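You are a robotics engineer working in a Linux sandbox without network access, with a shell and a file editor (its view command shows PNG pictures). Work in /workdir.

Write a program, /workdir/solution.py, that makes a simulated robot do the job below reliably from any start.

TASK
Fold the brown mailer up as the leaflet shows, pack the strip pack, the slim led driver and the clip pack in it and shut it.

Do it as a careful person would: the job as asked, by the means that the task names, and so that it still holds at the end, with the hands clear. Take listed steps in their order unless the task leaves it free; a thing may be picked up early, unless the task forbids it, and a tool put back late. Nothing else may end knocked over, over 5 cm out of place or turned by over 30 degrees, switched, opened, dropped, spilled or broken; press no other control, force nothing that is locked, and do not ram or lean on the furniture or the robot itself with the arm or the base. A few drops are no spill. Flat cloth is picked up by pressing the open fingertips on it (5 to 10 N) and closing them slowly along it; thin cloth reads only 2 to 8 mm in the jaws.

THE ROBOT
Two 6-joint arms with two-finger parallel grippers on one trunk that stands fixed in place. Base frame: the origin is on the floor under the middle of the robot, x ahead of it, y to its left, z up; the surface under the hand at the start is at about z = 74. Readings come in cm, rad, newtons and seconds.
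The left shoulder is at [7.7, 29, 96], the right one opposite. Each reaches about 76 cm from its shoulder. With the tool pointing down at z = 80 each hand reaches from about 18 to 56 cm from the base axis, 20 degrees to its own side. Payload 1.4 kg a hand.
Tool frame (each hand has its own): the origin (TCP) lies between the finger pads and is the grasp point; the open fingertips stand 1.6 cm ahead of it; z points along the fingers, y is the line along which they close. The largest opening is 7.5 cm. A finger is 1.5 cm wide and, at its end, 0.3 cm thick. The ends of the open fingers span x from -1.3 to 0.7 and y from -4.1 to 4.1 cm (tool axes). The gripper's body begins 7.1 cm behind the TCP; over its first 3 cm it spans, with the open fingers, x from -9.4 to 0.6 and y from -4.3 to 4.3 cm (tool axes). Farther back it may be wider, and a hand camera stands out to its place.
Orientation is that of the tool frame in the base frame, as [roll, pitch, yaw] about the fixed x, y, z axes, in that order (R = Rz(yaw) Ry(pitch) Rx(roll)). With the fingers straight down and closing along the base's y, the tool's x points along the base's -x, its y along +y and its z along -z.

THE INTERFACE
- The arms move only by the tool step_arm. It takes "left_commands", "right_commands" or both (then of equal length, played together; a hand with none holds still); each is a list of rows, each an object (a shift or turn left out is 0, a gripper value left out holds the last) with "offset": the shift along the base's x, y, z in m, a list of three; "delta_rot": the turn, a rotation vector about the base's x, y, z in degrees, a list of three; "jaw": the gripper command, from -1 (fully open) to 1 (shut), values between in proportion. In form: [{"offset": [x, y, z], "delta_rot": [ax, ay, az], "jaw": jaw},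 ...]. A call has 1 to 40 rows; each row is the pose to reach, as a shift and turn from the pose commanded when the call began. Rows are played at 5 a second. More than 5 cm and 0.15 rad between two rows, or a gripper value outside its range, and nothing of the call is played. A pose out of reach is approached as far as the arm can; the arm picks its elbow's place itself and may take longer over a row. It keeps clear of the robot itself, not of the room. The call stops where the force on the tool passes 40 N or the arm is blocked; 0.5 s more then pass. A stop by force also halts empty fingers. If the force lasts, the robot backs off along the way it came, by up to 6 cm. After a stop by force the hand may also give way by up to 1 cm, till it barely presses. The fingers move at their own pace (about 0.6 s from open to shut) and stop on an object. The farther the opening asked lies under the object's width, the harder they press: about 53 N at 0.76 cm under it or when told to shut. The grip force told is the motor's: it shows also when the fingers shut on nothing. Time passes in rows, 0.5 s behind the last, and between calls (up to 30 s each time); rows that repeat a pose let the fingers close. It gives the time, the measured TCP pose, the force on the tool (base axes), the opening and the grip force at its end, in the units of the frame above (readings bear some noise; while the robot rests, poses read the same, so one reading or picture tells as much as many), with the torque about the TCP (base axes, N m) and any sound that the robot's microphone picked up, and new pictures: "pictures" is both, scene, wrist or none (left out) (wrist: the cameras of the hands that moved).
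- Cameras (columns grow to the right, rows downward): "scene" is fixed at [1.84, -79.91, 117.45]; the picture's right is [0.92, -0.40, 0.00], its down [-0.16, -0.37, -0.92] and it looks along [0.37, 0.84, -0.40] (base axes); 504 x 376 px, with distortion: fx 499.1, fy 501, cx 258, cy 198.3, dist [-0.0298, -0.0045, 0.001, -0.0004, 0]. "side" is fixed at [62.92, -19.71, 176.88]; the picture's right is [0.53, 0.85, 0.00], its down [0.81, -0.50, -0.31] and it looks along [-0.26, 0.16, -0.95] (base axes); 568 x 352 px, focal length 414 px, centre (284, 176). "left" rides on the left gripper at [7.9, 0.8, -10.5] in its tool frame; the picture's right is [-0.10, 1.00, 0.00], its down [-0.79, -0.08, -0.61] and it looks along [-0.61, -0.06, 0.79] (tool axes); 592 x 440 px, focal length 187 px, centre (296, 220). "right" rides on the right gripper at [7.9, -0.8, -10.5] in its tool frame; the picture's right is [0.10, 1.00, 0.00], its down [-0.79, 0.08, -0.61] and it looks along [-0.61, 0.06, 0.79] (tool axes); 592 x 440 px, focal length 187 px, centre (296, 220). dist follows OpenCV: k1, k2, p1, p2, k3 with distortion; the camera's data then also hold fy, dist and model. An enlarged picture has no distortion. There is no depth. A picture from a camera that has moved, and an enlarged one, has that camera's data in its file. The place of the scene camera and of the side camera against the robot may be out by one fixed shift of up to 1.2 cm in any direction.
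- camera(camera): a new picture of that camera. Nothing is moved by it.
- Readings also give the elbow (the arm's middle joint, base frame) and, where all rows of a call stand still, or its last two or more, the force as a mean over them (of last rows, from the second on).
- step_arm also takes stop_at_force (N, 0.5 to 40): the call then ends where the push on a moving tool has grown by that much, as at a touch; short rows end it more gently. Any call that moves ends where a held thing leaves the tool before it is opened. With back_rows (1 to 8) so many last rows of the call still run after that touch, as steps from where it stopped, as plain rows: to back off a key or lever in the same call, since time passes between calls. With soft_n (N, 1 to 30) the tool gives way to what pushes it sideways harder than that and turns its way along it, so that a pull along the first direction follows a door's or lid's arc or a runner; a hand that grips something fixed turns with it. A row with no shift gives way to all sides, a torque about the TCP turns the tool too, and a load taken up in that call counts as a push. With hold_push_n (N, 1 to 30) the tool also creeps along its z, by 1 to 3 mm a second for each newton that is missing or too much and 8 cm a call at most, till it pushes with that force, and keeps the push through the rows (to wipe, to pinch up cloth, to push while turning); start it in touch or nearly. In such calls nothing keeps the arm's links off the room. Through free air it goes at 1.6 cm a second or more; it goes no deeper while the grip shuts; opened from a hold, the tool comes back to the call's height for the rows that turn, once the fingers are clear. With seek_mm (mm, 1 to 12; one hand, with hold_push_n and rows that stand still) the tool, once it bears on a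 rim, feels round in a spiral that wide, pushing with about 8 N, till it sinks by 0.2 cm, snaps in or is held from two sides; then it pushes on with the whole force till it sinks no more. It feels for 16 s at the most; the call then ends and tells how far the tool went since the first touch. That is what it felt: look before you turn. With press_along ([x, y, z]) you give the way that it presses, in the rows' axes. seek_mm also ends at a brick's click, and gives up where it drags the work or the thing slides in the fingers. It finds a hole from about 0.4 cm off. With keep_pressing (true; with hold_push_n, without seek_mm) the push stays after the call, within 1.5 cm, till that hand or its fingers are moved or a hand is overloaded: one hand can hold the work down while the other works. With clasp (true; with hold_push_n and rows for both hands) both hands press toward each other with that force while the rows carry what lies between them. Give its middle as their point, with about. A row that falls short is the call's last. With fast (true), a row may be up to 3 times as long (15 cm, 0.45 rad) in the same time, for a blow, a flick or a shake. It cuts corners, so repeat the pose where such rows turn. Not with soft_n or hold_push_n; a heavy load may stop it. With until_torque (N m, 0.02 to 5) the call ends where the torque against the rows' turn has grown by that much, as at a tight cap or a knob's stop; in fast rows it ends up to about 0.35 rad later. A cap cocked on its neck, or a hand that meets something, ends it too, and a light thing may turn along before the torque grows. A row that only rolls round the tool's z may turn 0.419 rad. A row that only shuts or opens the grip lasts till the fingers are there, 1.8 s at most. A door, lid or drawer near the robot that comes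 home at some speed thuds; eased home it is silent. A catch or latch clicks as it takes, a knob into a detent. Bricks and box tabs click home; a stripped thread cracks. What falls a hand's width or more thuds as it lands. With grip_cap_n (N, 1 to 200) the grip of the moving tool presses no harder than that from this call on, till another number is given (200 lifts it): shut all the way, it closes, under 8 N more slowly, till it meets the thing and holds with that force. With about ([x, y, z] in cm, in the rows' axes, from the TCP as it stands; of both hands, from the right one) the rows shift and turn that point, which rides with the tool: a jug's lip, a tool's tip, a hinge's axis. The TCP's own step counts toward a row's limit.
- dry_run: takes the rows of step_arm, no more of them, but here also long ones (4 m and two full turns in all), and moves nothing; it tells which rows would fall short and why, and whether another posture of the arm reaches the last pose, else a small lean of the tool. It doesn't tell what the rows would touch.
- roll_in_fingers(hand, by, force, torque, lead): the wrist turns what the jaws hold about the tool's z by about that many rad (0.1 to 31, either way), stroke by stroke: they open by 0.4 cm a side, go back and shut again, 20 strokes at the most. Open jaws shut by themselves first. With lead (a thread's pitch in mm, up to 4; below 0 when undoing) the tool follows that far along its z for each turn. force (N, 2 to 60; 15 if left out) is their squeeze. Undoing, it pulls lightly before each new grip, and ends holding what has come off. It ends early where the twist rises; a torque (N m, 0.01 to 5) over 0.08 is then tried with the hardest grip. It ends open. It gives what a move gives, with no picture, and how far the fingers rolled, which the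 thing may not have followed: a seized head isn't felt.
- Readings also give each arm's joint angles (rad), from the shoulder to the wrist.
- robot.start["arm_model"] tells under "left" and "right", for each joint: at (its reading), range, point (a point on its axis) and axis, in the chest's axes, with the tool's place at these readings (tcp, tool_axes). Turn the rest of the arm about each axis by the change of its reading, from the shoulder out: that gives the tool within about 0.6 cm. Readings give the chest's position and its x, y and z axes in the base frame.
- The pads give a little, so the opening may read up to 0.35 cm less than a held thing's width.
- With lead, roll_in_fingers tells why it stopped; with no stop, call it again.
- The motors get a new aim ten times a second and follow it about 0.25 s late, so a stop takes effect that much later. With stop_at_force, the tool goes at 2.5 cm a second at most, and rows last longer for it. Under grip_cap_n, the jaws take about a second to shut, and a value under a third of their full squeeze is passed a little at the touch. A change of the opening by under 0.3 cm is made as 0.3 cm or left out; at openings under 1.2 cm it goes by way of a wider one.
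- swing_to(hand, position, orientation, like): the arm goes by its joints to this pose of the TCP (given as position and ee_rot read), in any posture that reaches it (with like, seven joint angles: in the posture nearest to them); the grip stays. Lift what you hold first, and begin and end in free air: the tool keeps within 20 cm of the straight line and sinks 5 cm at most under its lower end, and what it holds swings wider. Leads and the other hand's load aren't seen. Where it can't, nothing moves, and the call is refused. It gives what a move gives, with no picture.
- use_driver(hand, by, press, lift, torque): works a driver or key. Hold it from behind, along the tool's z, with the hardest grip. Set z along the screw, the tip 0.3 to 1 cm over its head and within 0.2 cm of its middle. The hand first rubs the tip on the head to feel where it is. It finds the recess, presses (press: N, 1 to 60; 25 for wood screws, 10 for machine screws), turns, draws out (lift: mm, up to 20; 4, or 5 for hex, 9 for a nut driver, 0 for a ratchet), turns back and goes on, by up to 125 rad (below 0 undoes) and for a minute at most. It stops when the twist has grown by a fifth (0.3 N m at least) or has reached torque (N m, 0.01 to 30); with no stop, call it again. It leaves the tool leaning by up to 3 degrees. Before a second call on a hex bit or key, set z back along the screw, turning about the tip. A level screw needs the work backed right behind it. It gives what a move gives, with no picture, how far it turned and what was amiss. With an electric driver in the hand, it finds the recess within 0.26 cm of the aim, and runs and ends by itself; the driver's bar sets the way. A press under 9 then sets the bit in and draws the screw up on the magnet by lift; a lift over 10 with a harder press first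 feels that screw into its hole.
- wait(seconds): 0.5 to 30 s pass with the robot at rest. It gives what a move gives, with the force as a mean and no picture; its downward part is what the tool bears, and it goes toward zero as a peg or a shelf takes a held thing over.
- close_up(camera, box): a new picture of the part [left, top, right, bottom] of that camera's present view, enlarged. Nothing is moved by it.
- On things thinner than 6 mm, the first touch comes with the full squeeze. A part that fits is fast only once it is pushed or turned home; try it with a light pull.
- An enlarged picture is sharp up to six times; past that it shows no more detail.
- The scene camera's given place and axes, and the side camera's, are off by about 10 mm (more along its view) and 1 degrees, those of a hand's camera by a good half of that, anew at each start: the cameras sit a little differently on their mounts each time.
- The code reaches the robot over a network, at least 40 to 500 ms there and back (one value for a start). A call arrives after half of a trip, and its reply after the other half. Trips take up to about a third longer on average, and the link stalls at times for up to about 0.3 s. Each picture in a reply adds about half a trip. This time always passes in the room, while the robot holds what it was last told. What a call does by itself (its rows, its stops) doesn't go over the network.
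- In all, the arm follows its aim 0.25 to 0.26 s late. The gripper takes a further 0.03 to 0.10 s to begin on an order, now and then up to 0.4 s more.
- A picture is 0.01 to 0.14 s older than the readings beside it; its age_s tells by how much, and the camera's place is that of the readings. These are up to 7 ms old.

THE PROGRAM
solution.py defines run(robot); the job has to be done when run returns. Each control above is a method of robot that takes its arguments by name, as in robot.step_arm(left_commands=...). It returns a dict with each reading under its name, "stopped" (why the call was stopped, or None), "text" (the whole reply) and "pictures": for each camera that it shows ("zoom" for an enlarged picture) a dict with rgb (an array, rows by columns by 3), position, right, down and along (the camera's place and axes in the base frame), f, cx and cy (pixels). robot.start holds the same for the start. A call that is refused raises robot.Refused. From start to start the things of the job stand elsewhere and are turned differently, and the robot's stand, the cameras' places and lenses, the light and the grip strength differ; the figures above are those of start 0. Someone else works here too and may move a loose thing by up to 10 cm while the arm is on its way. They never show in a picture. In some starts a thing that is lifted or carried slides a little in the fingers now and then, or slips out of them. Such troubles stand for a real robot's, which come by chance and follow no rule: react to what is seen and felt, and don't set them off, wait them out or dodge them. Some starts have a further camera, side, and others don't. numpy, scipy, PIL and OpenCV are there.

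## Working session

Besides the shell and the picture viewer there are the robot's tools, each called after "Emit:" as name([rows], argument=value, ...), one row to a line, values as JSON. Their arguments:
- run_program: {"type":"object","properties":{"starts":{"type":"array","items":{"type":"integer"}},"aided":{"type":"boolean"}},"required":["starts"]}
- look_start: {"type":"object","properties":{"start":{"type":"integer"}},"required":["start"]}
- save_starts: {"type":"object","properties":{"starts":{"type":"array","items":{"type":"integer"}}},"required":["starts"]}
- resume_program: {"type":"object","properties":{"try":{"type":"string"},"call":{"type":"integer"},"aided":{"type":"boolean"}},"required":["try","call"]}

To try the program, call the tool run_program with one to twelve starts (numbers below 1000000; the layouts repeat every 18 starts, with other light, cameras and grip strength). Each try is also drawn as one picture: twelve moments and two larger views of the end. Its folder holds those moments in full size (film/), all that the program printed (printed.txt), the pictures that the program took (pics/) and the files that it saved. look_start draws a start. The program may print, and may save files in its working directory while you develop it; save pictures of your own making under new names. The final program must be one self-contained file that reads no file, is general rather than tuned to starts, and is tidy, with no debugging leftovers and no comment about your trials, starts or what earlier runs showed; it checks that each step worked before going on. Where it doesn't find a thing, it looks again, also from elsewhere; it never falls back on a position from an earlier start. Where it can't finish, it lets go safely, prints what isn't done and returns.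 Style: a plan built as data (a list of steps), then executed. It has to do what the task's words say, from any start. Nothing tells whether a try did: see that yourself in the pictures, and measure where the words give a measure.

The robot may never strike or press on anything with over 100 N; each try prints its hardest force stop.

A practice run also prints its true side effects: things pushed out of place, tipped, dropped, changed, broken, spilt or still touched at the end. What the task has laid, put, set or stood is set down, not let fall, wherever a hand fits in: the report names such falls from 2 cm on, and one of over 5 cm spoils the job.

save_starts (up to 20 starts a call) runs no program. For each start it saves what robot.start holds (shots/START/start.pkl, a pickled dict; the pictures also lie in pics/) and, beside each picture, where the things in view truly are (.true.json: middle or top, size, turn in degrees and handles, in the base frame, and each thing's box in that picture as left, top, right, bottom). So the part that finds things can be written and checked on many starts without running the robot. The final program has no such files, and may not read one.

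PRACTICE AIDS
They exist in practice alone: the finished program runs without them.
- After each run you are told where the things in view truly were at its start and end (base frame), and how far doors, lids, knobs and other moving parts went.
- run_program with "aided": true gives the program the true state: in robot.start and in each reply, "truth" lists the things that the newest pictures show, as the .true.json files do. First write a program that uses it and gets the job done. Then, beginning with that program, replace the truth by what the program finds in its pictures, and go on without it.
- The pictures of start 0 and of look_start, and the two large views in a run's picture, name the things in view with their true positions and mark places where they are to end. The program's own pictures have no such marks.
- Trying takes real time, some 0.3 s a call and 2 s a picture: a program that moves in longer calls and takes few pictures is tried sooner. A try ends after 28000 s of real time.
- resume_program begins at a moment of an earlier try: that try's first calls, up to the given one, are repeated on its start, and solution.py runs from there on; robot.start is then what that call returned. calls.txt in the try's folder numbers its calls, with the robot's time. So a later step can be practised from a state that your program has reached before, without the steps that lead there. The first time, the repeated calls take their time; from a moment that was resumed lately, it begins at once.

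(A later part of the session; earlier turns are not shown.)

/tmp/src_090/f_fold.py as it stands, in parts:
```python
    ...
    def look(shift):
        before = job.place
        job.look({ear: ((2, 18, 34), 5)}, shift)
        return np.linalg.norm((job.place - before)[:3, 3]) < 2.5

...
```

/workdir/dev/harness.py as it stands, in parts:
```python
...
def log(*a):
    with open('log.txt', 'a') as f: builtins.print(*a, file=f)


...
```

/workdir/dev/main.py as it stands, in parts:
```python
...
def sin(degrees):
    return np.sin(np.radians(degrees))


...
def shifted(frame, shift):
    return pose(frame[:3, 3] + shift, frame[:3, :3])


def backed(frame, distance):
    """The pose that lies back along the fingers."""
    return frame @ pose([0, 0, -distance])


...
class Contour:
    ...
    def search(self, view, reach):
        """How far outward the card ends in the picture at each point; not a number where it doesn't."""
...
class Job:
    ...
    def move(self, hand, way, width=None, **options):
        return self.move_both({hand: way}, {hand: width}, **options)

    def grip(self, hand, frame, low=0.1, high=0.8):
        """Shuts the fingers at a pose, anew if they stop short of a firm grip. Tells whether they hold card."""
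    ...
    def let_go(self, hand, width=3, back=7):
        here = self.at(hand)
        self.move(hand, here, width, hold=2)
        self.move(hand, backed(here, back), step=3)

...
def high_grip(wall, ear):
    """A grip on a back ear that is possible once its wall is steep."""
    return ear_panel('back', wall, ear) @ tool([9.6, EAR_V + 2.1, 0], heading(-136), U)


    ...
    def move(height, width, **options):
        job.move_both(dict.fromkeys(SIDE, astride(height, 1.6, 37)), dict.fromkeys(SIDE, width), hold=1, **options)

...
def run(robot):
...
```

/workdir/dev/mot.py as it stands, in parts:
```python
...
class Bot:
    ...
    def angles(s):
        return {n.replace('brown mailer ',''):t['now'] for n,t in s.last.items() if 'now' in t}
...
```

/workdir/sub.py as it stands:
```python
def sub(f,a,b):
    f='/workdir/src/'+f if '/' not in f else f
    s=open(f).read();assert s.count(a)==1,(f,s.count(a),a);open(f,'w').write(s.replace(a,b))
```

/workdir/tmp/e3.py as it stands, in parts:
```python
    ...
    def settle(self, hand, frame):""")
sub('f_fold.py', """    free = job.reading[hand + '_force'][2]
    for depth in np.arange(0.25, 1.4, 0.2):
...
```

```bash
cd /workdir && cat src/g_pack.py src/h_shut.py
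```

```text
# ---------------------------------------------------------------------------------- packing

SQUEEZE = 20
# For each thing: u and v where it is set down, its turn, the tilt about its length that keeps the
# hand clear of lid and walls, and the slant of the hand on it. v counts toward the driver's side.
BERTHS = {'strip pack': (1.7, 0, -90, 18, 15), 'slim led driver': (2.8, 3.1, -90, 22, 15),
          'clip pack': (2.4, -4.6, 0, 11, 42)}
SEARCH = ((36, 28), (36, -28), (56, 28), (56, -28), (24, 40), (24, -40), (50, 6), (26, 10), (26, -10),
          (46, 46), (46, -46), (50, -10))
BODY = np.array(list(product(np.linspace(-0.5, 0.5, 17), np.linspace(-0.5, 0.5, 7), (0.4, 1))))


def hand_for(place):
    return 'left' if place[1, 3] > -4 else 'right'


def overlook(x, y):
    """A pose from which the hand's camera sees that part of the table."""
    tilt = np.interp(x, [24, 36, 60], [-12, 0, 28])
    return tool([np.clip(x + 3, 29, 43), np.clip(y, -44, 44), TABLE + 18], lean(0, tilt), -U)


def make_room(job, hand, y):
    if SIDE[hand] * (y - job.true(OTHER[hand])[1, 3]) < 32:
        job.travel({OTHER[hand]: overlook(36, -38 * SIDE[hand])}, step=4)


def survey(job, x, y):
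    """Looks at a part of the table; from the side once the lid stands up."""
    hand = hand_for(flat(x, y, 0))
    if job.angles['back'] > 45:
        y = SIDE[hand] * max(abs(y), 26)
    make_room(job, hand, y)
    job.travel({hand: overlook(x, y)}, {hand: OPEN}, step=4, hold=1)
    return job.view(hand)


def loose_things(job, besides):
    return {name: place for name, place in job.things.items() if name != besides and name not in job.packed}


def over_another(job, name, points):
    """Whether another thing lies on the table under any of these points of a thing."""
    return any((np.abs(apply(inverse(place), points))[:, :2] < corners_of(other)[-1, :2] + 0.3).all(1).any()
               for other, place in loose_things(job, name).items() if place[2, 3] < TABLE + 1)


def locate(job, view, name):
    """Where a thing is seen to lie: on the table, or on another thing if it has slipped out over that."""
    raised = find_thing(view, name, TABLE + 1.7)
    return raised if raised is not None and over_another(job, name, [raised[:3, 3]]) else find_thing(view, name)


def look_for_thing(job, name, near=None):
    """Looks where the thing should be, then over the whole table, and first wherever its colour shows."""
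    spots, tried = ([near[:2, 3]] if near is not None else []) + list(SEARCH), []
    while spots and len(tried) < 24:
        tried.append(spots.pop(0))
        view = survey(job, *tried[-1])
        seen = {other: locate(job, view, other) for other in THINGS if other not in job.packed}
        job.things.update({other: place for other, place in seen.items() if place is not None})
        if seen[name] is not None:
            return
        for pixels in next(patches(view, name))[-2:]:
            glimpse = view.on_level(pixels, TABLE + 1).mean(0)[:2]
            if (np.abs(glimpse - [42, 0]) < [28, 55]).all() and np.linalg.norm(glimpse - tried, axis=1).min() > 5:
                spots.insert(0, glimpse)
    raise Trouble(f'the {name} was not found')


def find_things(job):
    job.first_hand = first_grip(job)[0]
    for name in THINGS:
        if name not in job.things:
            look_for_thing(job, name)


def thing_grip(turn, slant, tilt=0, shift=0):
    """A grip from above in a thing's own frame; with no turn, the fingers close across its width."""
    along = cos(slant) * lean(90, tilt) + sin(slant) * U
    height = 0.3 + 0.7 * abs(sin(slant)) + 2 * abs(sin(tilt))
    return flat(0, 0, turn, 0) @ tool([shift, 0, height], along, -U)


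def grip_span(name, turn):
    """The angle by which a grip is askew, the thing's width between the fingers, and their opening for it."""
    askew = abs((turn + 45) % 90 - 45)
    width = THINGS[name][0][int(abs(cos(turn)) > 0.7)]
    return askew, width, min(OPEN, width + 2.4 + askew / 20)


def packing_grips(name):
    return [(turn, BERTHS[name][-1], 0, 0) for turn in (0, 180)]


def all_grips(name):
    length = THINGS[name][0][0]
    turns, shifts = ((0, 180, 90, 270), (0, 1, -1)) if length < 6 else ((0, 180), (0, length / 4, -length / 4))
    turns = [turn + askew for turn in turns for askew in ((0, 15, -15, 30, -30) if turn % 180 == 0 else (0,))]
    return list(product(turns, (-15, 0, 15, 30, 42), (0, 8, -8, 16, -16), shifts))


def approach(frame):
    return [shifted(backed(frame, 8), [-0.15 * (frame[0, 3] - 35), 0, 5]), backed(frame, 8), frame]


def obstacles(job, name):
    """Points on the mailer's edges and on the things other than this one."""
    frames = np.array([job.place @ panel(part, job.angles) for part in PANELS])[EDGE_PANEL]
    points = [np.einsum('nij,nj->ni', frames[:, :3, :3], EDGE_POINT) + frames[:, :3, 3]]
    return np.concatenate(points + [apply(place, BODY * THINGS[other][0])
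                                    for other, place in loose_things(job, name).items()])


def rank_grips(job, hand, name, place, grips):
    """The grips (turn, slant, tilt, shift) that are in reach and free, those first that keep off the room best."""
    choices, points = [], obstacles(job, name)
    points = points[np.linalg.norm(points - place[:3, 3], axis=1) < 32]
    for grip in grips:
        way = approach(place @ thing_grip(*grip))
        overhang = max(0, apply(way[-1], HULL)[:, 0].max() - max(place[0, 3] + 2, 55))
        if overhang < 6 and job.arms[hand].margin(way[-1]) > 0.12:
            askew, _, opening = grip_span(name, grip[0])
            margin = min(job.arms[hand].margin(frame) for frame in way)
            gap = min(hand_gap(frame, opening, points) for frame in way)
            oddness = askew / 8 + abs(grip[1] - 15) / 30 + grip[2] ** 2 / 50 + abs(grip[3])
            if margin > 0.12 and gap > 0.25:
                choices.append((overhang + oddness - 6 * min(margin, 0.35) - 6 * min(gap, 1), grip))
    return [grip for _, grip in sorted(choices)]


def hold_seen(job, hand, name, held):
    """The hand's pose in the held thing's frame as the camera sees it; None if the thing sits badly or is gone."""
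    slide = find_slide(job.view(hand), name, job.true(hand), held) if job.width(hand) > 2 else None
    if slide is None or (np.abs(slide) > [0.6 + THINGS[name][0][0] / 8, 22]).any():
        return None
    return inverse(slid(held, *(slide - np.clip(slide, [-0.3, -6], [0.3, 6]))))


def pick(job, hand, name, grips):
    """Takes a thing after a last look at it. Gives the hand's pose in the thing's frame, or None."""
    place = job.things[name]
    make_room(job, hand, place[1, 3])
    grip = next((grip for grip in rank_grips(job, hand, name, place, grips)[:40]
                 if job.reaches(hand, approach(place @ thing_grip(*grip)))), None)
    require(grip, f'the {name} is out of reach')
    held, (askew, width, opening) = thing_grip(*grip), grip_span(name, grip[0])
    job.travel({hand: approach(place @ held)[:2]}, {hand: OPEN}, step=4, hold=1)
    seen = find_thing(job.view(hand), name, place[2, 3])
    if seen is not None and np.linalg.norm((seen - place)[:3, 3]) < 2 and abs(seen[:2, 0] @ place[:2, 0]) > cos(12):
        job.things[name] = seen = seen @ flat(0, 0, 180 * (seen[:2, 0] @ place[:2, 0] < 0), 0)
        job.travel({hand: backed(seen @ held, 4)}, {hand: opening})
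        job.travel({hand: seen @ held}, step=1.5, hold=1, stop_at_force=16)
        if job.true(hand)[2, 3] < (seen @ held)[2, 3] + 0.6:
            job.travel({hand: seen @ held}, {hand: 0}, hold=5, grip_cap_n=SQUEEZE)
            lag = (inverse(seen) @ job.true(hand) - held)[:3, 3]
            held = shifted(held, lag - (lag @ held[:3, 1]) * held[:3, 1])
            if -0.6 < job.width(hand) - width < 0.6 + askew / 20 and (
                    grip not in packing_grips(name) or hold_seen(job, hand, name, held) is not None):
                return held
        release(job, hand)
    job.travel({hand: approach(place @ held)[1::-1]})
    look_for_thing(job, name, place)
    return None


def release(job, hand):
    job.travel({hand: job.arms[hand].true(job.aims[hand])}, {hand: job.width(hand) + 1}, hold=3, grip_cap_n=200)


def put_down(job, hand, name, place, held):
    """Sets a thing on the table, and sees where it has got to."""
    job.travel({hand: shifted(place @ held, 3 * UP)})
    if job.width(hand) > 2:
        job.travel({hand: place @ held}, step=1, hold=1, stop_at_force=16)
    release(job, hand)
    job.travel({hand: [backed(job.true(hand), 2), shifted(backed(place @ held, 2), 9 * UP)]})
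    look_for_thing(job, name, place)


def in_the_way(job, name, place):
    """Whether a thing at this place lies where the mailer or the hands will pass."""
    corners = apply(place, corners_of(name, (0,)))
    around = np.concatenate([corners + 3 * heading(azimuth) for azimuth in range(0, 360, 45)])
    swept = any((panel_at(apply(inverse(blend(job.place, MIDDLE, share)), around)) >= 0).any()
                for share in np.linspace(0, 1, 6))
    by_ear = np.abs(apply(inverse(job.place), corners)[:, :2] - [13, 20 * SIDE[job.first_hand]]) < 11
    by_box = np.abs(corners[:, :2] - [42, 0]) < [22, 32]
    return swept or by_ear.all(1).any() or by_box.all(1).any()


def is_ready(job, hand, name, place):
    """Whether a thing at this place is off the mailer's way, and can be taken from there for packing."""
    return not in_the_way(job, name, place) and not over_another(job, name, apply(place, BODY * THINGS[name][0])) and any(
        (SIDE[hand] * apply(place @ thing_grip(*grip), HULL)[:, 1]).min() > 17
        for grip in rank_grips(job, hand, name, place, packing_grips(name)))


def find_parking(job, hand, name):
    """Free places for a thing, the best first, that will still do if it comes to lie a little off."""
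    length, width, _ = THINGS[name][0]
    area = [(x, y, 0) for x in np.linspace(-length / 2 - 2, length / 2 + 2, 25)
            for y in np.linspace(-width / 2 - 2.5, width / 2 + 2.5, 15)]
    spots = [flat(x, y * SIDE[hand], yaw) for x in range(30, 53, 2) for y in range(35, 54, 2) for yaw in (0, -20, 20)]
    spots.sort(key=lambda spot: np.hypot(spot[0, 3] - 40, 0.6 * (abs(spot[1, 3]) - 35)) + abs(yaw_of(spot)) / 4)
    points, body = np.array([apply(spot, area) for spot in spots]), apply(job.things[name], corners_of(name))
    bare = np.any([bare_table(survey(job, x, 42 * SIDE[hand]), points, body) for x in (44, 31)], 0).mean(1) > 0.99
    slips = [flat(x, -0.7 * SIDE[hand], yaw, 0) for x in (-0.7, 0.7) for yaw in (-5, 5)]
    spots = list(islice((spot for spot in compress(spots, bare)
                         if all(is_ready(job, hand, name, spot @ slip) for slip in slips)), 12))
    require(spots, f'there is no room to set the {name} aside')
    return spots


def set_aside(job, name):
    for _ in range(7):
        hand = hand_for(job.things[name])
        if is_ready(job, hand, name, job.things[name]):
            return
        spots = find_parking(job, hand, name)
        held = pick(job, hand, name, all_grips(name))
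        if held is not None:
            spot = max((spot @ flat(0, 0, turn, 0) for spot in spots for turn in (0, 180)),
                       key=lambda place: min(0.2, job.arms[hand].margin(backed(place @ held, 3))))
            job.travel({hand: shifted(job.true(hand), 3 * UP)})
            put_down(job, hand, name, spot, held)
    raise Trouble(f'the {name} could not be set aside')


def berth(job, hand, name, held):
    """The poses of a hand that holds a thing over the box, and where it sets it down."""
    u, v, turn, tilt, _ = BERTHS[name]
    side = SIDE[hand_for(job.things['slim led driver'])]
    middle = np.array([u, side * v, CARD + 0.05 + THINGS[name][0][1] / 2 * sin(tilt)])
    level = shifted(flat(0, 0, turn * SIDE[hand] + 180 * (held[0, 0] > 0), 0), middle)
    down = mirrored(hand, hinge(middle, heading(turn) * [-side, 1, 1], tilt) @ level @ held)
    return shifted(down, [-2.5, 0, 8]), down


def put_in(job, hand, name, held):
    """Carries a thing low over the table and into the box; puts it back if it has slid in the fingers."""
    over = berth(job, hand, name, held)[0]
    way = [shifted(job.at(hand), 3 * UP), pose([over[0, 3], 21, 5.5], over[:3, :3]),
           pose([over[0, 3], 19, over[2, 3]], over[:3, :3]), over]
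    job.move(hand, way)
    seen = hold_seen(job, hand, name, held)
    if seen is not None:
        over, down = berth(job, hand, name, seen)
        job.move(hand, [over, shifted(down, [-0.3, 0, 3]), down], step=1.2, hold=1, stop_at_force=16)
    if job.width(hand) < 2 or job.at(hand)[2, 3] < over[2, 3] - 4.2:
        release(job, hand)
        job.move(hand, [shifted(job.at(hand), [-0.3, 0, 3]), over])
        return True
    job.move(hand, way[:0:-1])
    put_down(job, hand, name, job.things[name], held)
    return False


def look_into_box(job, hand, name):
    """Whether a thing's colour shows in the box."""
    job.move(hand, PEEK, 6, hold=1)
    view = job.view(hand)
    box = inverse(Fit([view], job.place, job.angles, {}, 1).place)
    return any(len(pixels) > 25 and (np.abs(apply(box, view.on_level(pixels, TABLE + 2)).mean(0)[:2]) < [6, 9.5]).all()
               for pixels in next(patches(view, name)))


def slide_to_front(job, hand):
    """The lid keeps a hand that holds a thing from the front of the box; shut fingers get there.

    They push the thing at its middle, then square it up at each end.
    """
    job.move(hand, nudger(1.5, 6), 0, hold=1)
    job.move(hand, [nudger(4.4, 3), nudger(4.4, 1), nudger(2.3, 1), nudger(1, 1.1), nudger(0.2, 1)], step=0.8, hold=1)
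    for v in (-3.4, 3.4):
        job.move(hand, [nudger(1.3, 1.1), nudger(1.3, 1.1, v), nudger(-1, 1.1, v)], step=0.8, hold=2)
        job.move(hand, nudger(1.3, 1.1, v))
    job.move(hand, [nudger(1, 1.2), nudger(0, 9)])


def pack(job, name):
    for _ in range(6):
        set_aside(job, name)
        centre_box(job, ASIDE)
        hand = hand_for(job.things[name])
        held = pick(job, hand, name, packing_grips(name))
        if held is not None and put_in(job, hand, name, held):
            inside = look_into_box(job, hand, name)
            if inside and name == 'strip pack':
                slide_to_front(job, hand)
            job.move(hand, ASIDE, step=4)
            if inside:
                job.packed.add(name)
                return
            look_for_thing(job, name, job.things[name])
    raise Trouble(f'the {name} could not be packed')


def make_way_for_wings(job):
    """A finger slips down inside each side wall, and opens so as to push the things off it."""
    def move(height, width, **options):
        job.move_both(dict.fromkeys(SIDE, astride(height, 1.6, 37)), dict.fromkeys(SIDE, width), hold=1, **options)

    centre_box(job)
    move(10, 3, step=4)
    move(4.5, 3)
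    move(3.8, 1.1)
    move(1.3, 1.1, step=1, stop_at_force=16)
    height = np.mean([apply(job.aim(hand), FINGER_END)[2] for hand in SIDE])
    for width in (2.4, 3.7, 5):
        move(height, width)
    move(4, 3.5)
    move(10, 3.5)


# -------------------------------------------------------------------------- shutting the lid

def hold_lid(job, hand):
    for _ in range(3):
        centre_box(job)
        grip = lid_grip(job.angles['back'])
        job.move(hand, [shifted(backed(grip, 10), [-8, 3, 2]), backed(grip, 10)], 5, step=3)
        job.move(hand, grip, step=1.5)
        if job.grip(hand, grip):
            return
        job.let_go(hand, 5, 10)
    raise Trouble('the lid could not be gripped')


def fold_tuck(job, hand):
    def sweep(tuck):
        return tuck_sweep(job.angles['back'], tuck)[0]

    def push(tuck, force):
        frame, way = tuck_sweep(job.angles['back'], tuck)
        return job.pushing(hand, frame, force * way)

    for _ in range(3):
        start = sweep(-20)
        job.move(hand, [shifted(start, [-2, 12, 3]), shifted(start, [0, 6, 3]), start], 0, step=3)
        job.move(hand, [push(0, 5), push(15, 10), push(25, 13)], step=0.7, hold=2)
        job.move(hand, [push(45, 11), push(65, 9), push(85, 7), push(100, 5), push(112, 4)], step=0.8, hold=1)
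        job.move(hand, [sweep(100), sweep(75), sweep(45), shifted(sweep(40), [-2, 9, 5])], step=1.5)
        job.move(hand, LOOKOUT, step=4)
        job.look({'back': (job.angles['back'], 2), 'tuck': (55, 25)})
        if job.angles['tuck'] > 40:
            return
    raise Trouble('the tuck flap did not fold')


def fold_wing(job, hand):
    """Rolls a wing right over onto the lid, and ends with both squeezed together."""
    def push(wing, gap):
        frame, width, way = wing_roller(job.angles['back'], wing, gap)
        force = 0.7 * crease_force(wing, 10.5, 4.5) * way
        return job.pushing(hand, frame, force * [wing <= 90, 1, 1]), width

    start = wing_roller(job.angles['back'], -18, 0.5)[0]
    job.move(hand, [shifted(start, [-2, 7, 5]), shifted(start, [0, 4, 2]), start], 0, step=3)
    for stages in ([(0, 0.6), (20, 0.6), (45, 0.6), (60, 0.6), (75, 0.6), (90, 0.6)],
                   [(105, 0.4), (120, 0.2), (135, 0.1), (150, 0), (168, 0)]):
        job.move(hand, *zip(*(push(*stage) for stage in stages)), step=0.8, hold=1)
    require(job.grip(hand, wing_roller(job.angles['back'], 170, 0)[0], 0.35, 1.3), f'the {hand} wing did not fold')


def leave_wing(job, hand):
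    way, widths, _ = zip(*(wing_roller(job.angles['back'], wing, gap) for wing, gap in (
        (165, 0.2), (150, 0.2), (125, 0.4), (100, 0.6), (70, 0.8))))
    job.move(hand, [*way, shifted(way[-1], [0, 5, 3])], [*widths, widths[-1]], step=1.5)
    job.angles[hand + ' wing'] = 97


def fold_wings(job, hand):
    """The hand begins while the other holds the lid; then its own grip holds the lid in turn."""
    fold_wing(job, hand)
    job.let_go(OTHER[hand], 4, 9)
    fold_wing(job, OTHER[hand])
    leave_wing(job, hand)
    leave_wing(job, OTHER[hand])
    job.move_both(dict.fromkeys(SIDE, LOOKOUT), step=4)
    job.look({'back': (90, 2), 'lid': (0, 3), 'tuck': (job.angles['tuck'], 5),
              'left wing': (97, 10), 'right wing': (97, 10)})


def shut_lid(job, hand):
    """The fingers cup lid and tuck flap and lead the flap in, while the other hand backs the box."""
    helper = OTHER[hand]
    job.move(helper, [shifted(backed(backstop(1.5), 9), [-6, 3, 8]), shifted(backed(backstop(1.5), 9), 2 * UP),
                      backstop(1.5), backstop(0.1)], 0)
    start, width = lid_cup(0, 40, 0, 2)
    job.move(hand, [shifted(start, [-3, 8, 1]), shifted(start, [-1, 3, 1]), start], width, step=3)
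    job.move(hand, *zip(*(lid_cup(*stage) for stage in (
        (2, 58, 0, 2), (15, 64, 0, 1.6), (28, 76, 0, 1.2), (40, 88, 2, 0.5)))), step=0.8, hold=1)
    lag = {hand: np.zeros(3), helper: np.zeros(3)}
    for stage in ((44, 99, 9, 0.2), (47, 108, 17, 0.4), (50, 115, 21, 0.6), (53, 115, 23, 0.6), (60, 115, 27, 0.6),
                  (66, 114, 30, 0.4)):
        cup, width = lid_cup(*stage[:3], 0)
        goals = {hand: shifted(cup, stage[3] * lean(0, stage[0])), helper: backstop(0)}
        job.move_both({name: shifted(goals[name], lag[name]) for name in SIDE}, {hand: width}, step=0.6, hold=1)
        for name in SIDE:
            lag[name] += 0.8 * (apply(goals[name], FINGER_END) - apply(job.at(name), FINGER_END))
            lag[name] = np.clip(lag[name], -1.2, 1.2)
    stages = ((70, 22, 5), (76, 8, 6.2), (83, 0, 7.4), (90, 0, 7.4), (96, 0, 7.4))
    job.move(hand, [shifted(lid_press(*stage), [-0.3, 0, -0.2]) for stage in stages],
             [stage[2] for stage in stages], step=0.5, hold=15)
    job.move(hand, shifted(lid_press(90, 0, 7.4), 6 * UP), step=1)
    job.move(helper, [backstop(1.5), shifted(backed(backstop(1.5), 9), 4 * UP)])
    job.move_both(dict.fromkeys(SIDE, LOOKOUT), step=4)
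    job.angles['tuck'] = 90
    job.look({'lid': ((91, 80, 68, 55, 40, 20, 0), 4)})
    require(job.angles['lid'] > 87, 'the lid did not stay shut')
```

```bash
cd /workdir && python3 - <<'P'
from sub import sub
sub('f_fold.py','''    for _ in range(3):
        job.move(hand, backed(shifted(high_grip(90, 0), -U), 8), 4.5, step=2)
        job.look({'back': (89, 4), 'base': (1, 2), hand + ' back ear': (32, 6)})
        job.move(hand, shifted(high_grip(90, 0), -2.6 * sin(job.angles[hand + ' back ear']) * U), step=2)
        if job.grip(hand, high_grip(90, 0)):
            return
        job.let_go(hand, 4)
''','''    round_ear = shifted(high_grip(90, 0), -2.1 * U)
    for width in (6, 7, 7):
        job.move(hand, backed(round_ear, 8), width, step=2)
        job.look({'back': (89, 4), 'base': (1, 2), hand + ' back ear': (32, 6)})
        job.move(hand, round_ear, step=2)
        job.move(hand, shifted(high_grip(90, 0), -0.6 * U), 3, step=0.6)
        if job.grip(hand, high_grip(90, 0)):
            return
        job.let_go(hand, 4)
''')
P
cat > R <<'P'
#!/usr/bin/env python3
"""./R run...: per step, the number of calls in each try; marks steps that took more calls than usual"""
import sys,glob,re,collections,numpy as np
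T=collections.defaultdict(dict)
for r in sys.argv[1:]:
    for d in sorted(glob.glob('/workdir/runs/%03d_*/log.txt'%int(r))):
        last=None;name=d.split('/')[-2]
        for l in open(d):
            m=re.match(r'=== call (\d+), (\d+) s: (.*)',l)
            if m:
                if last: T[last[2]][name]=int(m[1])-int(last[0])
                last=m.groups()
            elif re.search('STOPPED|CRASH',l): print(name,l[:200].strip())
            elif l.startswith('final'):
                A=eval(l[6:]);bad={k:v for k,v in A.items() if not (v==0 if k=='base' else 98<=v<=104 if 'wing' in k else 86<=v<=93)}
                if bad: print(name,'final odd',bad)
for t,c in T.items():
    med=np.median(list(c.values()))
    odd=['%s:%d'%(n.replace('_start','/'),v) for n,v in c.items() if v>med+max(2,0.15*med)]
    if odd: print('%-26s usual %d; '%(t,med),' '.join(odd))
P
chmod +x R; ./R 93; python3 build.py
```

```text
find the things            usual 8;  093/27:11 093/29:28 093/36:11 093/37:11
set the slim led driver aside usual 18;  093/23:33
set the clip pack aside    usual 18;  093/37:36
raise the back wall        usual 54;  093/27:75 093/29:81
pack the clip pack         usual 19;  093/32:32
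pack the slim led driver   usual 19;  093/27:50 093/35:32
```

Emit:
run_program(starts=[43,44,45,46,47,48,49,50,51,52], aided=true)

```text
start 43: the program ran to its end; ended at 737 s after 397 calls; force stops 0; side effects: none; picture: runs/097_start43/film.png
truly, at the start (base frame, cm): brown mailer middle [30.9, 9.4, 74.1], turned -126.0 degrees; strip pack middle [27.1, -32.0, 74.8], turned 3.0 degrees; brown mailer inside top [31.2, 9.2, 74.3], turned -126.0 degrees; slim led driver middle [29.3, 38.0, 74.9], turned 173.0 degrees; clip pack middle [48.8, 40.5, 74.8], turned 0.0 degrees; brown mailer right outer wall middle [23.1, -1.3, 74.1], turned to -0.0 degrees (shut 90.0, open 0.0); brown mailer right back ear middle [31.2, -5.7, 74.1], turned to 0.0 degrees (shut 90.0, open 0.0); brown mailer right wall top middle [21.0, -4.3, 74.1], turned to 0.0 degrees (shut 90.0, open 0.0); brown mailer right inner wall middle [18.9, -7.2, 74.1], turned to 0.0 degrees (shut 90.0, open 0.0); brown mailer back wall middle [38.4, 4.0, 74.1], turned to -0.0 degrees (shut 90.0, open 0.0); brown mailer right front ear middle [16.4, 4.9, 74.1], turned to -0.0 degrees (shut 90.0, open 0.0); brown mailer front wall middle [23.4, 14.8, 74.1], turned to 0.0 degrees (shut 90.0, open 0.0); brown mailer right lid wing middle [39.2, -10.4, 74.1], turned to 0.0 degrees (shut 90.0, open 0.0); brown mailer left front ear middle [30.6, 24.6, 74.1], turned to -0.0 degrees (shut 90.0, open 0.0); brown mailer lid middle [45.7, -1.3, 74.1], turned to -0.0 degrees (shut 90.0, open 0.0); brown mailer left outer wall middle [38.6, 20.1, 74.1], turned to -0.0 degrees (shut 90.0, open 0.0)
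truly, at the end (base frame, cm): brown mailer middle [40.9, -0.2, 74.1], turned -89.0 degrees; strip pack middle [38.4, -0.4, 75.1], turned 91.0 degrees; slim led driver middle [44.0, 2.1, 75.2], turned 93.0 degrees; clip pack middle [43.2, -4.7, 75.1], turned 1.0 degrees; brown mailer right wall top middle [41.1, -9.8, 80.8], turned to 92.2 degrees (shut 90.0, open 0.0); brown mailer left wall top middle [40.8, 9.3, 80.8], turned to 91.2 degrees (shut 90.0, open 0.0); brown mailer right front ear middle [37.8, -9.8, 77.4], turned to 89.5 degrees (shut 90.0, open 0.0); brown mailer left front ear middle [37.5, 9.2, 77.4], turned to 89.5 degrees (shut 90.0, open 0.0); brown mailer right outer wall middle [41.1, -10.1, 77.5], turned to 89.6 degrees (shut 90.0, open 0.0); brown mailer left outer wall middle [40.8, 9.6, 77.5], turned to 89.6 degrees (shut 90.0, open 0.0); brown mailer right lid wing middle [41.1, -8.4, 78.2], turned to 103.0 degrees (shut 90.0, open 0.0); brown mailer right inner wall middle [41.1, -9.4, 77.5], turned to 87.2 degrees (shut 90.0, open 0.0); brown mailer left lid wing middle [40.9, 8.0, 78.2], turned to 99.8 degrees (shut 90.0, open 0.0); brown mailer left inner wall middle [40.8, 8.9, 77.5], turned to 88.2 degrees (shut 90.0, open 0.0); brown mailer right back ear middle [44.3, -9.7, 77.3], turned to 89.5 degrees (shut 90.0, open 0.0); brown mailer left back ear middle [44.0, 9.3, 77.3], turned to 89.5 degrees (shut 90.0, open 0.0)
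truly, parts that move: brown mailer right outer wall turns from 90 (shut) to 0 (open) degrees: -0 at the start, -0.2 to 90.4 on the way, 89.6 at the end; brown mailer right back ear turns from 90 (shut) to 0 (open) degrees: 0 at the start, -79.1 to 172 on the way, 89.5 at the end; brown mailer right wall top turns from 90 (shut) to 0 (open) degrees: 0 at the start, 0 to 99.6 on the way, 92.2 at the end; brown mailer right inner wall turns from 90 (shut) to 0 (open) degrees: 0 at the start, 0 to 99.7 on the way, 87.2 at the end; brown mailer back wall turns from 90 (shut) to 0 (open) degrees: -0 at the start, -0 to 162.1 on the way, 91.1 at the end; brown mailer right front ear turns from 90 (shut) to 0 (open) degrees: -0 at the start, -0 to 172 on the way, 89.5 at the end; brown mailer front wall turns from 90 (shut) to 0 (open) degrees: 0 at the start, 0 to 91.7 on the way, 89.2 at the end; brown mailer right lid wing turns from 90 (shut) to 0 (open) degrees: 0 at the start, 0 to 172 on the way, 103 at the end

start 44: the program ran to its end; ended at 616 s after 365 calls; force stops 0; side effects: none; picture: runs/097_start44/film.png
truly, at the start (base frame, cm): brown mailer middle [31.9, 0.2, 74.1], turned -69.0 degrees; strip pack middle [40.8, -29.8, 74.8], turned -168.0 degrees; brown mailer inside top [32.3, 0.4, 74.3], turned -69.0 degrees; slim led driver middle [35.8, 44.3, 74.9], turned -68.0 degrees; clip pack middle [57.8, 38.5, 74.8], turned 67.0 degrees; brown mailer front wall middle [23.3, -3.2, 74.1], turned to 0.0 degrees (shut 90.0, open 0.0); brown mailer right front ear middle [27.9, -14.4, 74.1], turned to -0.0 degrees (shut 90.0, open 0.0); brown mailer right outer wall middle [36.8, -12.1, 74.1], turned to -0.0 degrees (shut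 90.0, open 0.0); brown mailer left inner wall middle [24.4, 19.3, 74.1], turned to 0.0 degrees (shut 90.0, open 0.0); brown mailer right wall top middle [38.1, -15.5, 74.1], turned to 0.0 degrees (shut 90.0, open 0.0); brown mailer left wall top middle [25.7, 15.9, 74.1], turned to 0.0 degrees (shut 90.0, open 0.0); brown mailer left back ear middle [36.0, 14.8, 74.1], turned to 0.0 degrees (shut 90.0, open 0.0); brown mailer back wall middle [40.6, 3.6, 74.1], turned to -0.0 degrees (shut 90.0, open 0.0); brown mailer left front ear middle [19.0, 8.2, 74.1], turned to -0.0 degrees (shut 90.0, open 0.0); brown mailer left outer wall middle [27.1, 12.5, 74.1], turned to -0.0 degrees (shut 90.0, open 0.0); brown mailer right back ear middle [44.9, -7.7, 74.1], turned to 0.0 degrees (shut 90.0, open 0.0)
truly, at the end (base frame, cm): brown mailer middle [41.1, 0.3, 74.1], turned -90.0 degrees; strip pack middle [40.0, 0.1, 75.9], turned -98.0 degrees; clip pack middle [43.3, -4.2, 75.1], turned -1.0 degrees; brown mailer left wall top middle [41.2, 9.8, 80.8], turned to 91.7 degrees (shut 90.0, open 0.0); brown mailer right wall top middle [41.1, -9.3, 80.8], turned to 92.2 degrees (shut 90.0, open 0.0); brown mailer left front ear middle [37.9, 9.8, 77.4], turned to 89.5 degrees (shut 90.0, open 0.0); brown mailer right front ear middle [37.8, -9.2, 77.4], turned to 89.5 degrees (shut 90.0, open 0.0); brown mailer left outer wall middle [41.2, 10.1, 77.5], turned to 89.6 degrees (shut 90.0, open 0.0); brown mailer right outer wall middle [41.1, -9.6, 77.5], turned to 89.6 degrees (shut 90.0, open 0.0); brown mailer left lid wing middle [41.3, 8.6, 78.2], turned to 99.3 degrees (shut 90.0, open 0.0); brown mailer left inner wall middle [41.2, 9.4, 77.5], turned to 87.7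 degrees (shut 90.0, open 0.0); brown mailer right lid wing middle [41.2, -7.9, 78.2], turned to 102.9 degrees (shut 90.0, open 0.0); brown mailer right inner wall middle [41.1, -8.9, 77.5], turned to 87.1 degrees (shut 90.0, open 0.0); brown mailer left back ear middle [44.4, 9.8, 77.3], turned to 89.5 degrees (shut 90.0, open 0.0); brown mailer right back ear middle [44.3, -9.3, 77.3], turned to 89.5 degrees (shut 90.0, open 0.0); brown mailer lid middle [41.2, 0.3, 80.6], turned to 91.2 degrees (shut 90.0, open 0.0)
truly, parts that move: brown mailer front wall turns from 90 (shut) to 0 (open) degrees: 0 at the start, 0 to 91.8 on the way, 89.2 at the end; brown mailer right front ear turns from 90 (shut) to 0 (open) degrees: -0 at the start, -0 to 172 on the way, 89.5 at the end; brown mailer right outer wall turns from 90 (shut) to 0 (open) degrees: -0 at the start, -0 to 90.4 on the way, 89.6 at the end; brown mailer left inner wall turns from 90 (shut) to 0 (open) degrees: 0 at the start, 0 to 107.3 on the way, 87.7 at the end; brown mailer right wall top turns from 90 (shut) to 0 (open) degrees: 0 at the start, 0 to 99.7 on the way, 92.2 at the end; brown mailer left wall top turns from 90 (shut) to 0 (open) degrees: 0 at the start, 0 to 99.6 on the way, 91.7 at the end; brown mailer left back ear turns from 90 (shut) to 0 (open) degrees: 0 at the start, -78.9 to 169.2 on the way, 89.5 at the end; brown mailer back wall turns from 90 (shut) to 0 (open) degrees: -0 at the start, -0 to 160.8 on the way, 91.1 at the end

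start 45: the program ran to its end; ended at 714 s after 415 calls; force stops 0; side effects: none; picture: runs/097_start45/film.png
truly, at the start (base frame, cm): brown mailer middle [33.2, -17.3, 74.1], turned -88.0 degrees; strip pack middle [28.7, -48.2, 74.8], turned 161.0 degrees; brown mailer inside top [33.6, -17.3, 74.3], turned -88.0 degrees; slim led driver middle [23.8, 23.4, 74.9], turned 109.0 degrees; clip pack middle [44.1, 6.8, 74.8], turned 36.0 degrees; brown mailer left front ear middle [23.7, -5.5, 74.1], turned to -0.0 degrees (shut 90.0, open 0.0); brown mailer left wall top middle [32.6, -0.5, 74.1], turned to 0.0 degrees (shut 90.0, open 0.0); brown mailer left outer wall middle [32.7, -4.2, 74.1], turned to -0.0 degrees (shut 90.0, open 0.0); brown mailer left inner wall middle [32.5, 3.2, 74.1], turned to 0.0 degrees (shut 90.0, open 0.0); brown mailer left back ear middle [41.9, -4.9, 74.1], turned to 0.0 degrees (shut 90.0, open 0.0); brown mailer front wall middle [23.9, -17.6, 74.1], turned to 0.0 degrees (shut 90.0, open 0.0); brown mailer right outer wall middle [33.6, -30.5, 74.1], turned to -0.0 degrees (shut 90.0, open 0.0); brown mailer right front ear middle [24.4, -29.7, 74.1], turned to -0.0 degrees (shut 90.0, open 0.0); brown mailer right wall top middle [33.7, -34.2, 74.1], turned to 0.0 degrees (shut 90.0, open 0.0); brown mailer right inner wall middle [33.8, -37.8, 74.1], turned to 0.0 degrees (shut 90.0, open 0.0); brown mailer right back ear middle [42.6, -29.2, 74.1], turned to 0.0 degrees (shut 90.0, open 0.0)
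truly, at the end (base frame, cm): brown mailer middle [40.3, 0.4, 74.1], turned -86.0 degrees; strip pack middle [37.7, 0.0, 75.1], turned -86.0 degrees; slim led driver middle [43.4, 2.8, 75.2], turned 97.0 degrees; clip pack middle [42.7, -4.0, 75.1], turned -176.0 degrees; brown mailer left wall top middle [39.7, 9.9, 80.8], turned to 92.5 degrees (shut 90.0, open 0.0); brown mailer right wall top middle [41.0, -9.1, 80.8], turned to 91.2 degrees (shut 90.0, open 0.0); brown mailer left front ear middle [36.4, 9.6, 77.4], turned to 89.5 degrees (shut 90.0, open 0.0); brown mailer right front ear middle [37.7, -9.3, 77.4], turned to 89.5 degrees (shut 90.0, open 0.0); brown mailer left outer wall middle [39.7, 10.2, 77.5], turned to 89.6 degrees (shut 90.0, open 0.0); brown mailer right outer wall middle [41.0, -9.5, 77.5], turned to 89.6 degrees (shut 90.0, open 0.0); brown mailer left lid wing middle [39.9, 8.6, 78.2], turned to 99.4 degrees (shut 90.0, open 0.0); brown mailer left inner wall middle [39.7, 9.5, 77.5], turned to 86.9 degrees (shut 90.0, open 0.0); brown mailer right lid wing middle [41.0, -7.8, 78.2], turned to 102.9 degrees (shut 90.0, open 0.0); brown mailer right inner wall middle [40.9, -8.8, 77.5], turned to 88.2 degrees (shut 90.0, open 0.0); brown mailer left back ear middle [42.9, 10.1, 77.3], turned to 89.5 degrees (shut 90.0, open 0.0); brown mailer lid middle [40.4, 0.4, 80.6], turned to 91.2 degrees (shut 90.0, open 0.0)
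truly, parts that move: brown mailer left front ear turns from 90 (shut) to 0 (open) degrees: -0 at the start, -0 to 172 on the way, 89.5 at the end; brown mailer left wall top turns from 90 (shut) to 0 (open) degrees: 0 at the start, 0 to 99.5 on the way, 92.5 at the end; brown mailer left outer wall turns from 90 (shut) to 0 (open) degrees: -0 at the start, -0 to 90.4 on the way, 89.6 at the end; brown mailer left inner wall turns from 90 (shut) to 0 (open) degrees: 0 at the start, 0 to 105.9 on the way, 86.9 at the end; brown mailer left back ear turns from 90 (shut) to 0 (open) degrees: 0 at the start, -79.2 to 172 on the way, 89.5 at the end; brown mailer front wall turns from 90 (shut) to 0 (open) degrees: 0 at the start, 0 to 91.2 on the way, 89.2 at the end; brown mailer right outer wall turns from 90 (shut) to 0 (open) degrees: -0 at the start, -0 to 90.4 on the way, 89.6 at the end; brown mailer right front ear turns from 90 (shut) to 0 (open) degrees: -0 at the start, -0 to 172 on the way, 89.5 at the end

start 46: the program ran to its end; ended at 676 s after 364 calls; force stops 0; side effects: none; picture: runs/097_start46/film.png
truly, at the start (base frame, cm): brown mailer middle [35.2, 0.4, 74.1], turned -97.0 degrees; strip pack middle [47.4, -32.2, 74.8], turned 11.0 degrees; brown mailer inside top [35.6, 0.4, 74.3], turned -97.0 degrees; slim led driver middle [47.4, 36.3, 74.9], turned 14.0 degrees; clip pack middle [45.1, 49.2, 74.8], turned -107.0 degrees; brown mailer front wall middle [26.1, 1.5, 74.1], turned to 0.0 degrees (shut 90.0, open 0.0); brown mailer right front ear middle [24.8, -10.6, 74.1], turned to -0.0 degrees (shut 90.0, open 0.0); brown mailer left inner wall middle [37.6, 20.8, 74.1], turned to 0.0 degrees (shut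 90.0, open 0.0); brown mailer right outer wall middle [33.7, -12.7, 74.1], turned to -0.0 degrees (shut 90.0, open 0.0); brown mailer left wall top middle [37.2, 17.2, 74.1], turned to 0.0 degrees (shut 90.0, open 0.0); brown mailer right wall top middle [33.3, -16.4, 74.1], turned to 0.0 degrees (shut 90.0, open 0.0); brown mailer left front ear middle [27.6, 13.5, 74.1], turned to -0.0 degrees (shut 90.0, open 0.0); brown mailer left outer wall middle [36.8, 13.5, 74.1], turned to -0.0 degrees (shut 90.0, open 0.0); brown mailer back wall middle [44.5, -0.7, 74.1], turned to -0.0 degrees (shut 90.0, open 0.0); brown mailer right inner wall middle [32.9, -20.0, 74.1], turned to 0.0 degrees (shut 90.0, open 0.0); brown mailer right back ear middle [42.9, -12.7, 74.1], turned to 0.0 degrees (shut 90.0, open 0.0)
truly, at the end (base frame, cm): brown mailer middle [40.7, 0.0, 74.1], turned -89.0 degrees; strip pack middle [37.6, 0.0, 75.1], turned 91.0 degrees; brown mailer inside top [41.1, 0.0, 74.3], turned -89.0 degrees; slim led driver middle [43.8, 2.4, 75.2], turned -86.0 degrees; clip pack middle [42.6, -4.5, 75.1], turned -179.0 degrees; brown mailer left wall top middle [40.5, 9.6, 80.8], turned to 91.2 degrees (shut 90.0, open 0.0); brown mailer right wall top middle [40.8, -9.5, 80.8], turned to 91.9 degrees (shut 90.0, open 0.0); brown mailer left front ear middle [37.2, 9.5, 77.4], turned to 89.5 degrees (shut 90.0, open 0.0); brown mailer right front ear middle [37.5, -9.5, 77.4], turned to 89.5 degrees (shut 90.0, open 0.0); brown mailer left outer wall middle [40.5, 9.9, 77.5], turned to 89.6 degrees (shut 90.0, open 0.0); brown mailer left lid wing middle [40.6, 8.3, 78.2], turned to 99.8 degrees (shut 90.0, open 0.0); brown mailer right outer wall middle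 [40.8, -9.8, 77.5], turned to 89.6 degrees (shut 90.0, open 0.0); brown mailer left inner wall middle [40.5, 9.2, 77.5], turned to 88.2 degrees (shut 90.0, open 0.0); brown mailer right lid wing middle [40.9, -8.1, 78.2], turned to 102.9 degrees (shut 90.0, open 0.0); brown mailer right inner wall middle [40.8, -9.1, 77.5], turned to 87.5 degrees (shut 90.0, open 0.0); brown mailer left back ear middle [43.7, 9.6, 77.3], turned to 89.5 degrees (shut 90.0, open 0.0)
truly, parts that move: brown mailer front wall turns from 90 (shut) to 0 (open) degrees: 0 at the start, 0 to 92.2 on the way, 89.2 at the end; brown mailer right front ear turns from 90 (shut) to 0 (open) degrees: -0 at the start, -0 to 172 on the way, 89.5 at the end; brown mailer left inner wall turns from 90 (shut) to 0 (open) degrees: 0 at the start, 0 to 100 on the way, 88.2 at the end; brown mailer right outer wall turns from 90 (shut) to 0 (open) degrees: -0 at the start, -0.1 to 90.4 on the way, 89.6 at the end; brown mailer left wall top turns from 90 (shut) to 0 (open) degrees: 0 at the start, 0 to 99.7 on the way, 91.2 at the end; brown mailer right wall top turns from 90 (shut) to 0 (open) degrees: 0 at the start, 0 to 98.7 on the way, 91.9 at the end; brown mailer left front ear turns from 90 (shut) to 0 (open) degrees: -0 at the start, -0 to 172 on the way, 89.5 at the end; brown mailer left outer wall turns from 90 (shut) to 0 (open) degrees: -0 at the start, -0 to 90.4 on the way, 89.6 at the end

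start 47: the program ran to its end; ended at 693 s after 426 calls; force stops 0; side effects: none; picture: runs/097_start47/film.png
truly, at the start (base frame, cm): brown mailer middle [44.4, -2.1, 74.1], turned -95.0 degrees; strip pack middle [66.2, -40.0, 74.8], turned -24.0 degrees; brown mailer inside top [44.8, -2.2, 74.3], turned -95.0 degrees; slim led driver middle [58.8, 32.2, 74.9], turned 102.0 degrees; clip pack middle [37.5, 28.7, 74.8], turned 4.0 degrees; brown mailer left front ear middle [36.3, 10.7, 74.1], turned to -0.0 degrees (shut 90.0, open 0.0); brown mailer left inner wall middle [46.1, 18.3, 74.1], turned to 0.0 degrees (shut 90.0, open 0.0); brown mailer left wall top middle [45.8, 14.7, 74.1], turned to 0.0 degrees (shut 90.0, open 0.0); brown mailer left outer wall middle [45.5, 11.0, 74.1], turned to -0.0 degrees (shut 90.0, open 0.0); brown mailer front wall middle [35.2, -1.3, 74.1], turned to 0.0 degrees (shut 90.0, open 0.0); brown mailer right front ear middle [34.2, -13.4, 74.1], turned to -0.0 degrees (shut 90.0, open 0.0); brown mailer left back ear middle [54.5, 9.2, 74.1], turned to 0.0 degrees (shut 90.0, open 0.0); brown mailer right outer wall middle [43.2, -15.3, 74.1], turned to -0.0 degrees (shut 90.0, open 0.0); brown mailer right wall top middle [42.9, -18.9, 74.1], turned to 0.0 degrees (shut 90.0, open 0.0); brown mailer right inner wall middle [42.6, -22.6, 74.1], turned to 0.0 degrees (shut 90.0, open 0.0); brown mailer back wall middle [53.6, -2.9, 74.1], turned to -0.0 degrees (shut 90.0, open 0.0)
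truly, at the end (base frame, cm): brown mailer middle [40.4, 0.9, 74.1], turned -89.0 degrees; strip pack middle [37.7, 0.8, 75.1], turned 91.0 degrees; brown mailer inside top [40.8, 0.9, 74.3], turned -89.0 degrees; slim led driver middle [43.2, 3.1, 75.2], turned -88.0 degrees; clip pack middle [42.7, -3.7, 75.1], turned 0.0 degrees; brown mailer left wall top middle [40.3, 10.4, 80.8], turned to 91.0 degrees (shut 90.0, open 0.0); brown mailer right wall top middle [40.6, -8.6, 80.8], turned to 92.5 degrees (shut 90.0, open 0.0); brown mailer left front ear middle [37.0, 10.4, 77.4], turned to 89.5 degrees (shut 90.0, open 0.0); brown mailer right front ear middle [37.3, -8.7, 77.4], turned to 89.5 degrees (shut 90.0, open 0.0); brown mailer left outer wall middle [40.3, 10.8, 77.5], turned to 89.6 degrees (shut 90.0, open 0.0); brown mailer left lid wing middle [40.4, 9.2, 78.2], turned to 98.9 degrees (shut 90.0, open 0.0); brown mailer right outer wall middle [40.6, -9.0, 77.5], turned to 89.6 degrees (shut 90.0, open 0.0); brown mailer left inner wall middle [40.3, 10.0, 77.5], turned to 88.4 degrees (shut 90.0, open 0.0); brown mailer right lid wing middle [40.7, -7.2, 78.2], turned to 102.9 degrees (shut 90.0, open 0.0); brown mailer right inner wall middle [40.6, -8.2, 77.5], turned to 86.9 degrees (shut 90.0, open 0.0); brown mailer left back ear middle [43.5, 10.5, 77.3], turned to 89.5 degrees (shut 90.0, open 0.0)
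truly, parts that move: brown mailer left front ear turns from 90 (shut) to 0 (open) degrees: -0 at the start, -0 to 172 on the way, 89.5 at the end; brown mailer left inner wall turns from 90 (shut) to 0 (open) degrees: 0 at the start, 0 to 109.4 on the way, 88.4 at the end; brown mailer left wall top turns from 90 (shut) to 0 (open) degrees: 0 at the start, 0 to 99.5 on the way, 91 at the end; brown mailer left outer wall turns from 90 (shut) to 0 (open) degrees: -0 at the start, -0 to 90.4 on the way, 89.6 at the end; brown mailer front wall turns from 90 (shut) to 0 (open) degrees: 0 at the start, 0 to 92.6 on the way, 89.2 at the end; brown mailer right front ear turns from 90 (shut) to 0 (open) degrees: -0 at the start, -0 to 172 on the way, 89.5 at the end; brown mailer left back ear turns from 90 (shut) to 0 (open) degrees: 0 at the start, -78.9 to 172 on the way, 89.5 at the end; brown mailer right outer wall turns from 90 (shut) to 0 (open) degrees: -0 at the start, -0.2 to 90.4 on the way, 89.6 at the end

start 48: the program ran to its end; ended at 332 s after 168 calls; force stops 1, the hardest at 48 N; side effects: mailer right back ear is still touched; picture: runs/097_start48/film.png
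truly, at the start (base frame, cm): brown mailer middle [32.9, -3.4, 74.1], turned -76.0 degrees; strip pack middle [39.1, -36.7, 74.8], turned 55.0 degrees; brown mailer inside top [33.3, -3.3, 74.3], turned -76.0 degrees; slim led driver middle [51.1, 35.4, 74.9], turned 84.0 degrees; clip pack middle [42.3, 24.8, 74.8], turned 108.0 degrees; brown mailer left wall top middle [28.8, 13.0, 74.1], turned to 0.0 degrees (shut 90.0, open 0.0); brown mailer left outer wall middle [29.7, 9.4, 74.1], turned to -0.0 degrees (shut 90.0, open 0.0); brown mailer left inner wall middle [27.9, 16.5, 74.1], turned to 0.0 degrees (shut 90.0, open 0.0); brown mailer right outer wall middle [36.1, -16.2, 74.1], turned to -0.0 degrees (shut 90.0, open 0.0); brown mailer left back ear middle [38.8, 10.6, 74.1], turned to 0.0 degrees (shut 90.0, open 0.0); brown mailer front wall middle [24.0, -5.6, 74.1], turned to 0.0 degrees (shut 90.0, open 0.0); brown mailer right front ear middle [27.0, -17.4, 74.1], turned to -0.0 degrees (shut 90.0, open 0.0); brown mailer right wall top middle [37.0, -19.8, 74.1], turned to 0.0 degrees (shut 90.0, open 0.0); brown mailer back wall middle [41.9, -1.1, 74.1], turned to -0.0 degrees (shut 90.0, open 0.0); brown mailer left front ear middle [21.1, 6.2, 74.1], turned to -0.0 degrees (shut 90.0, open 0.0); brown mailer right back ear middle [44.7, -12.9, 74.1], turned to 0.0 degrees (shut 90.0, open 0.0)
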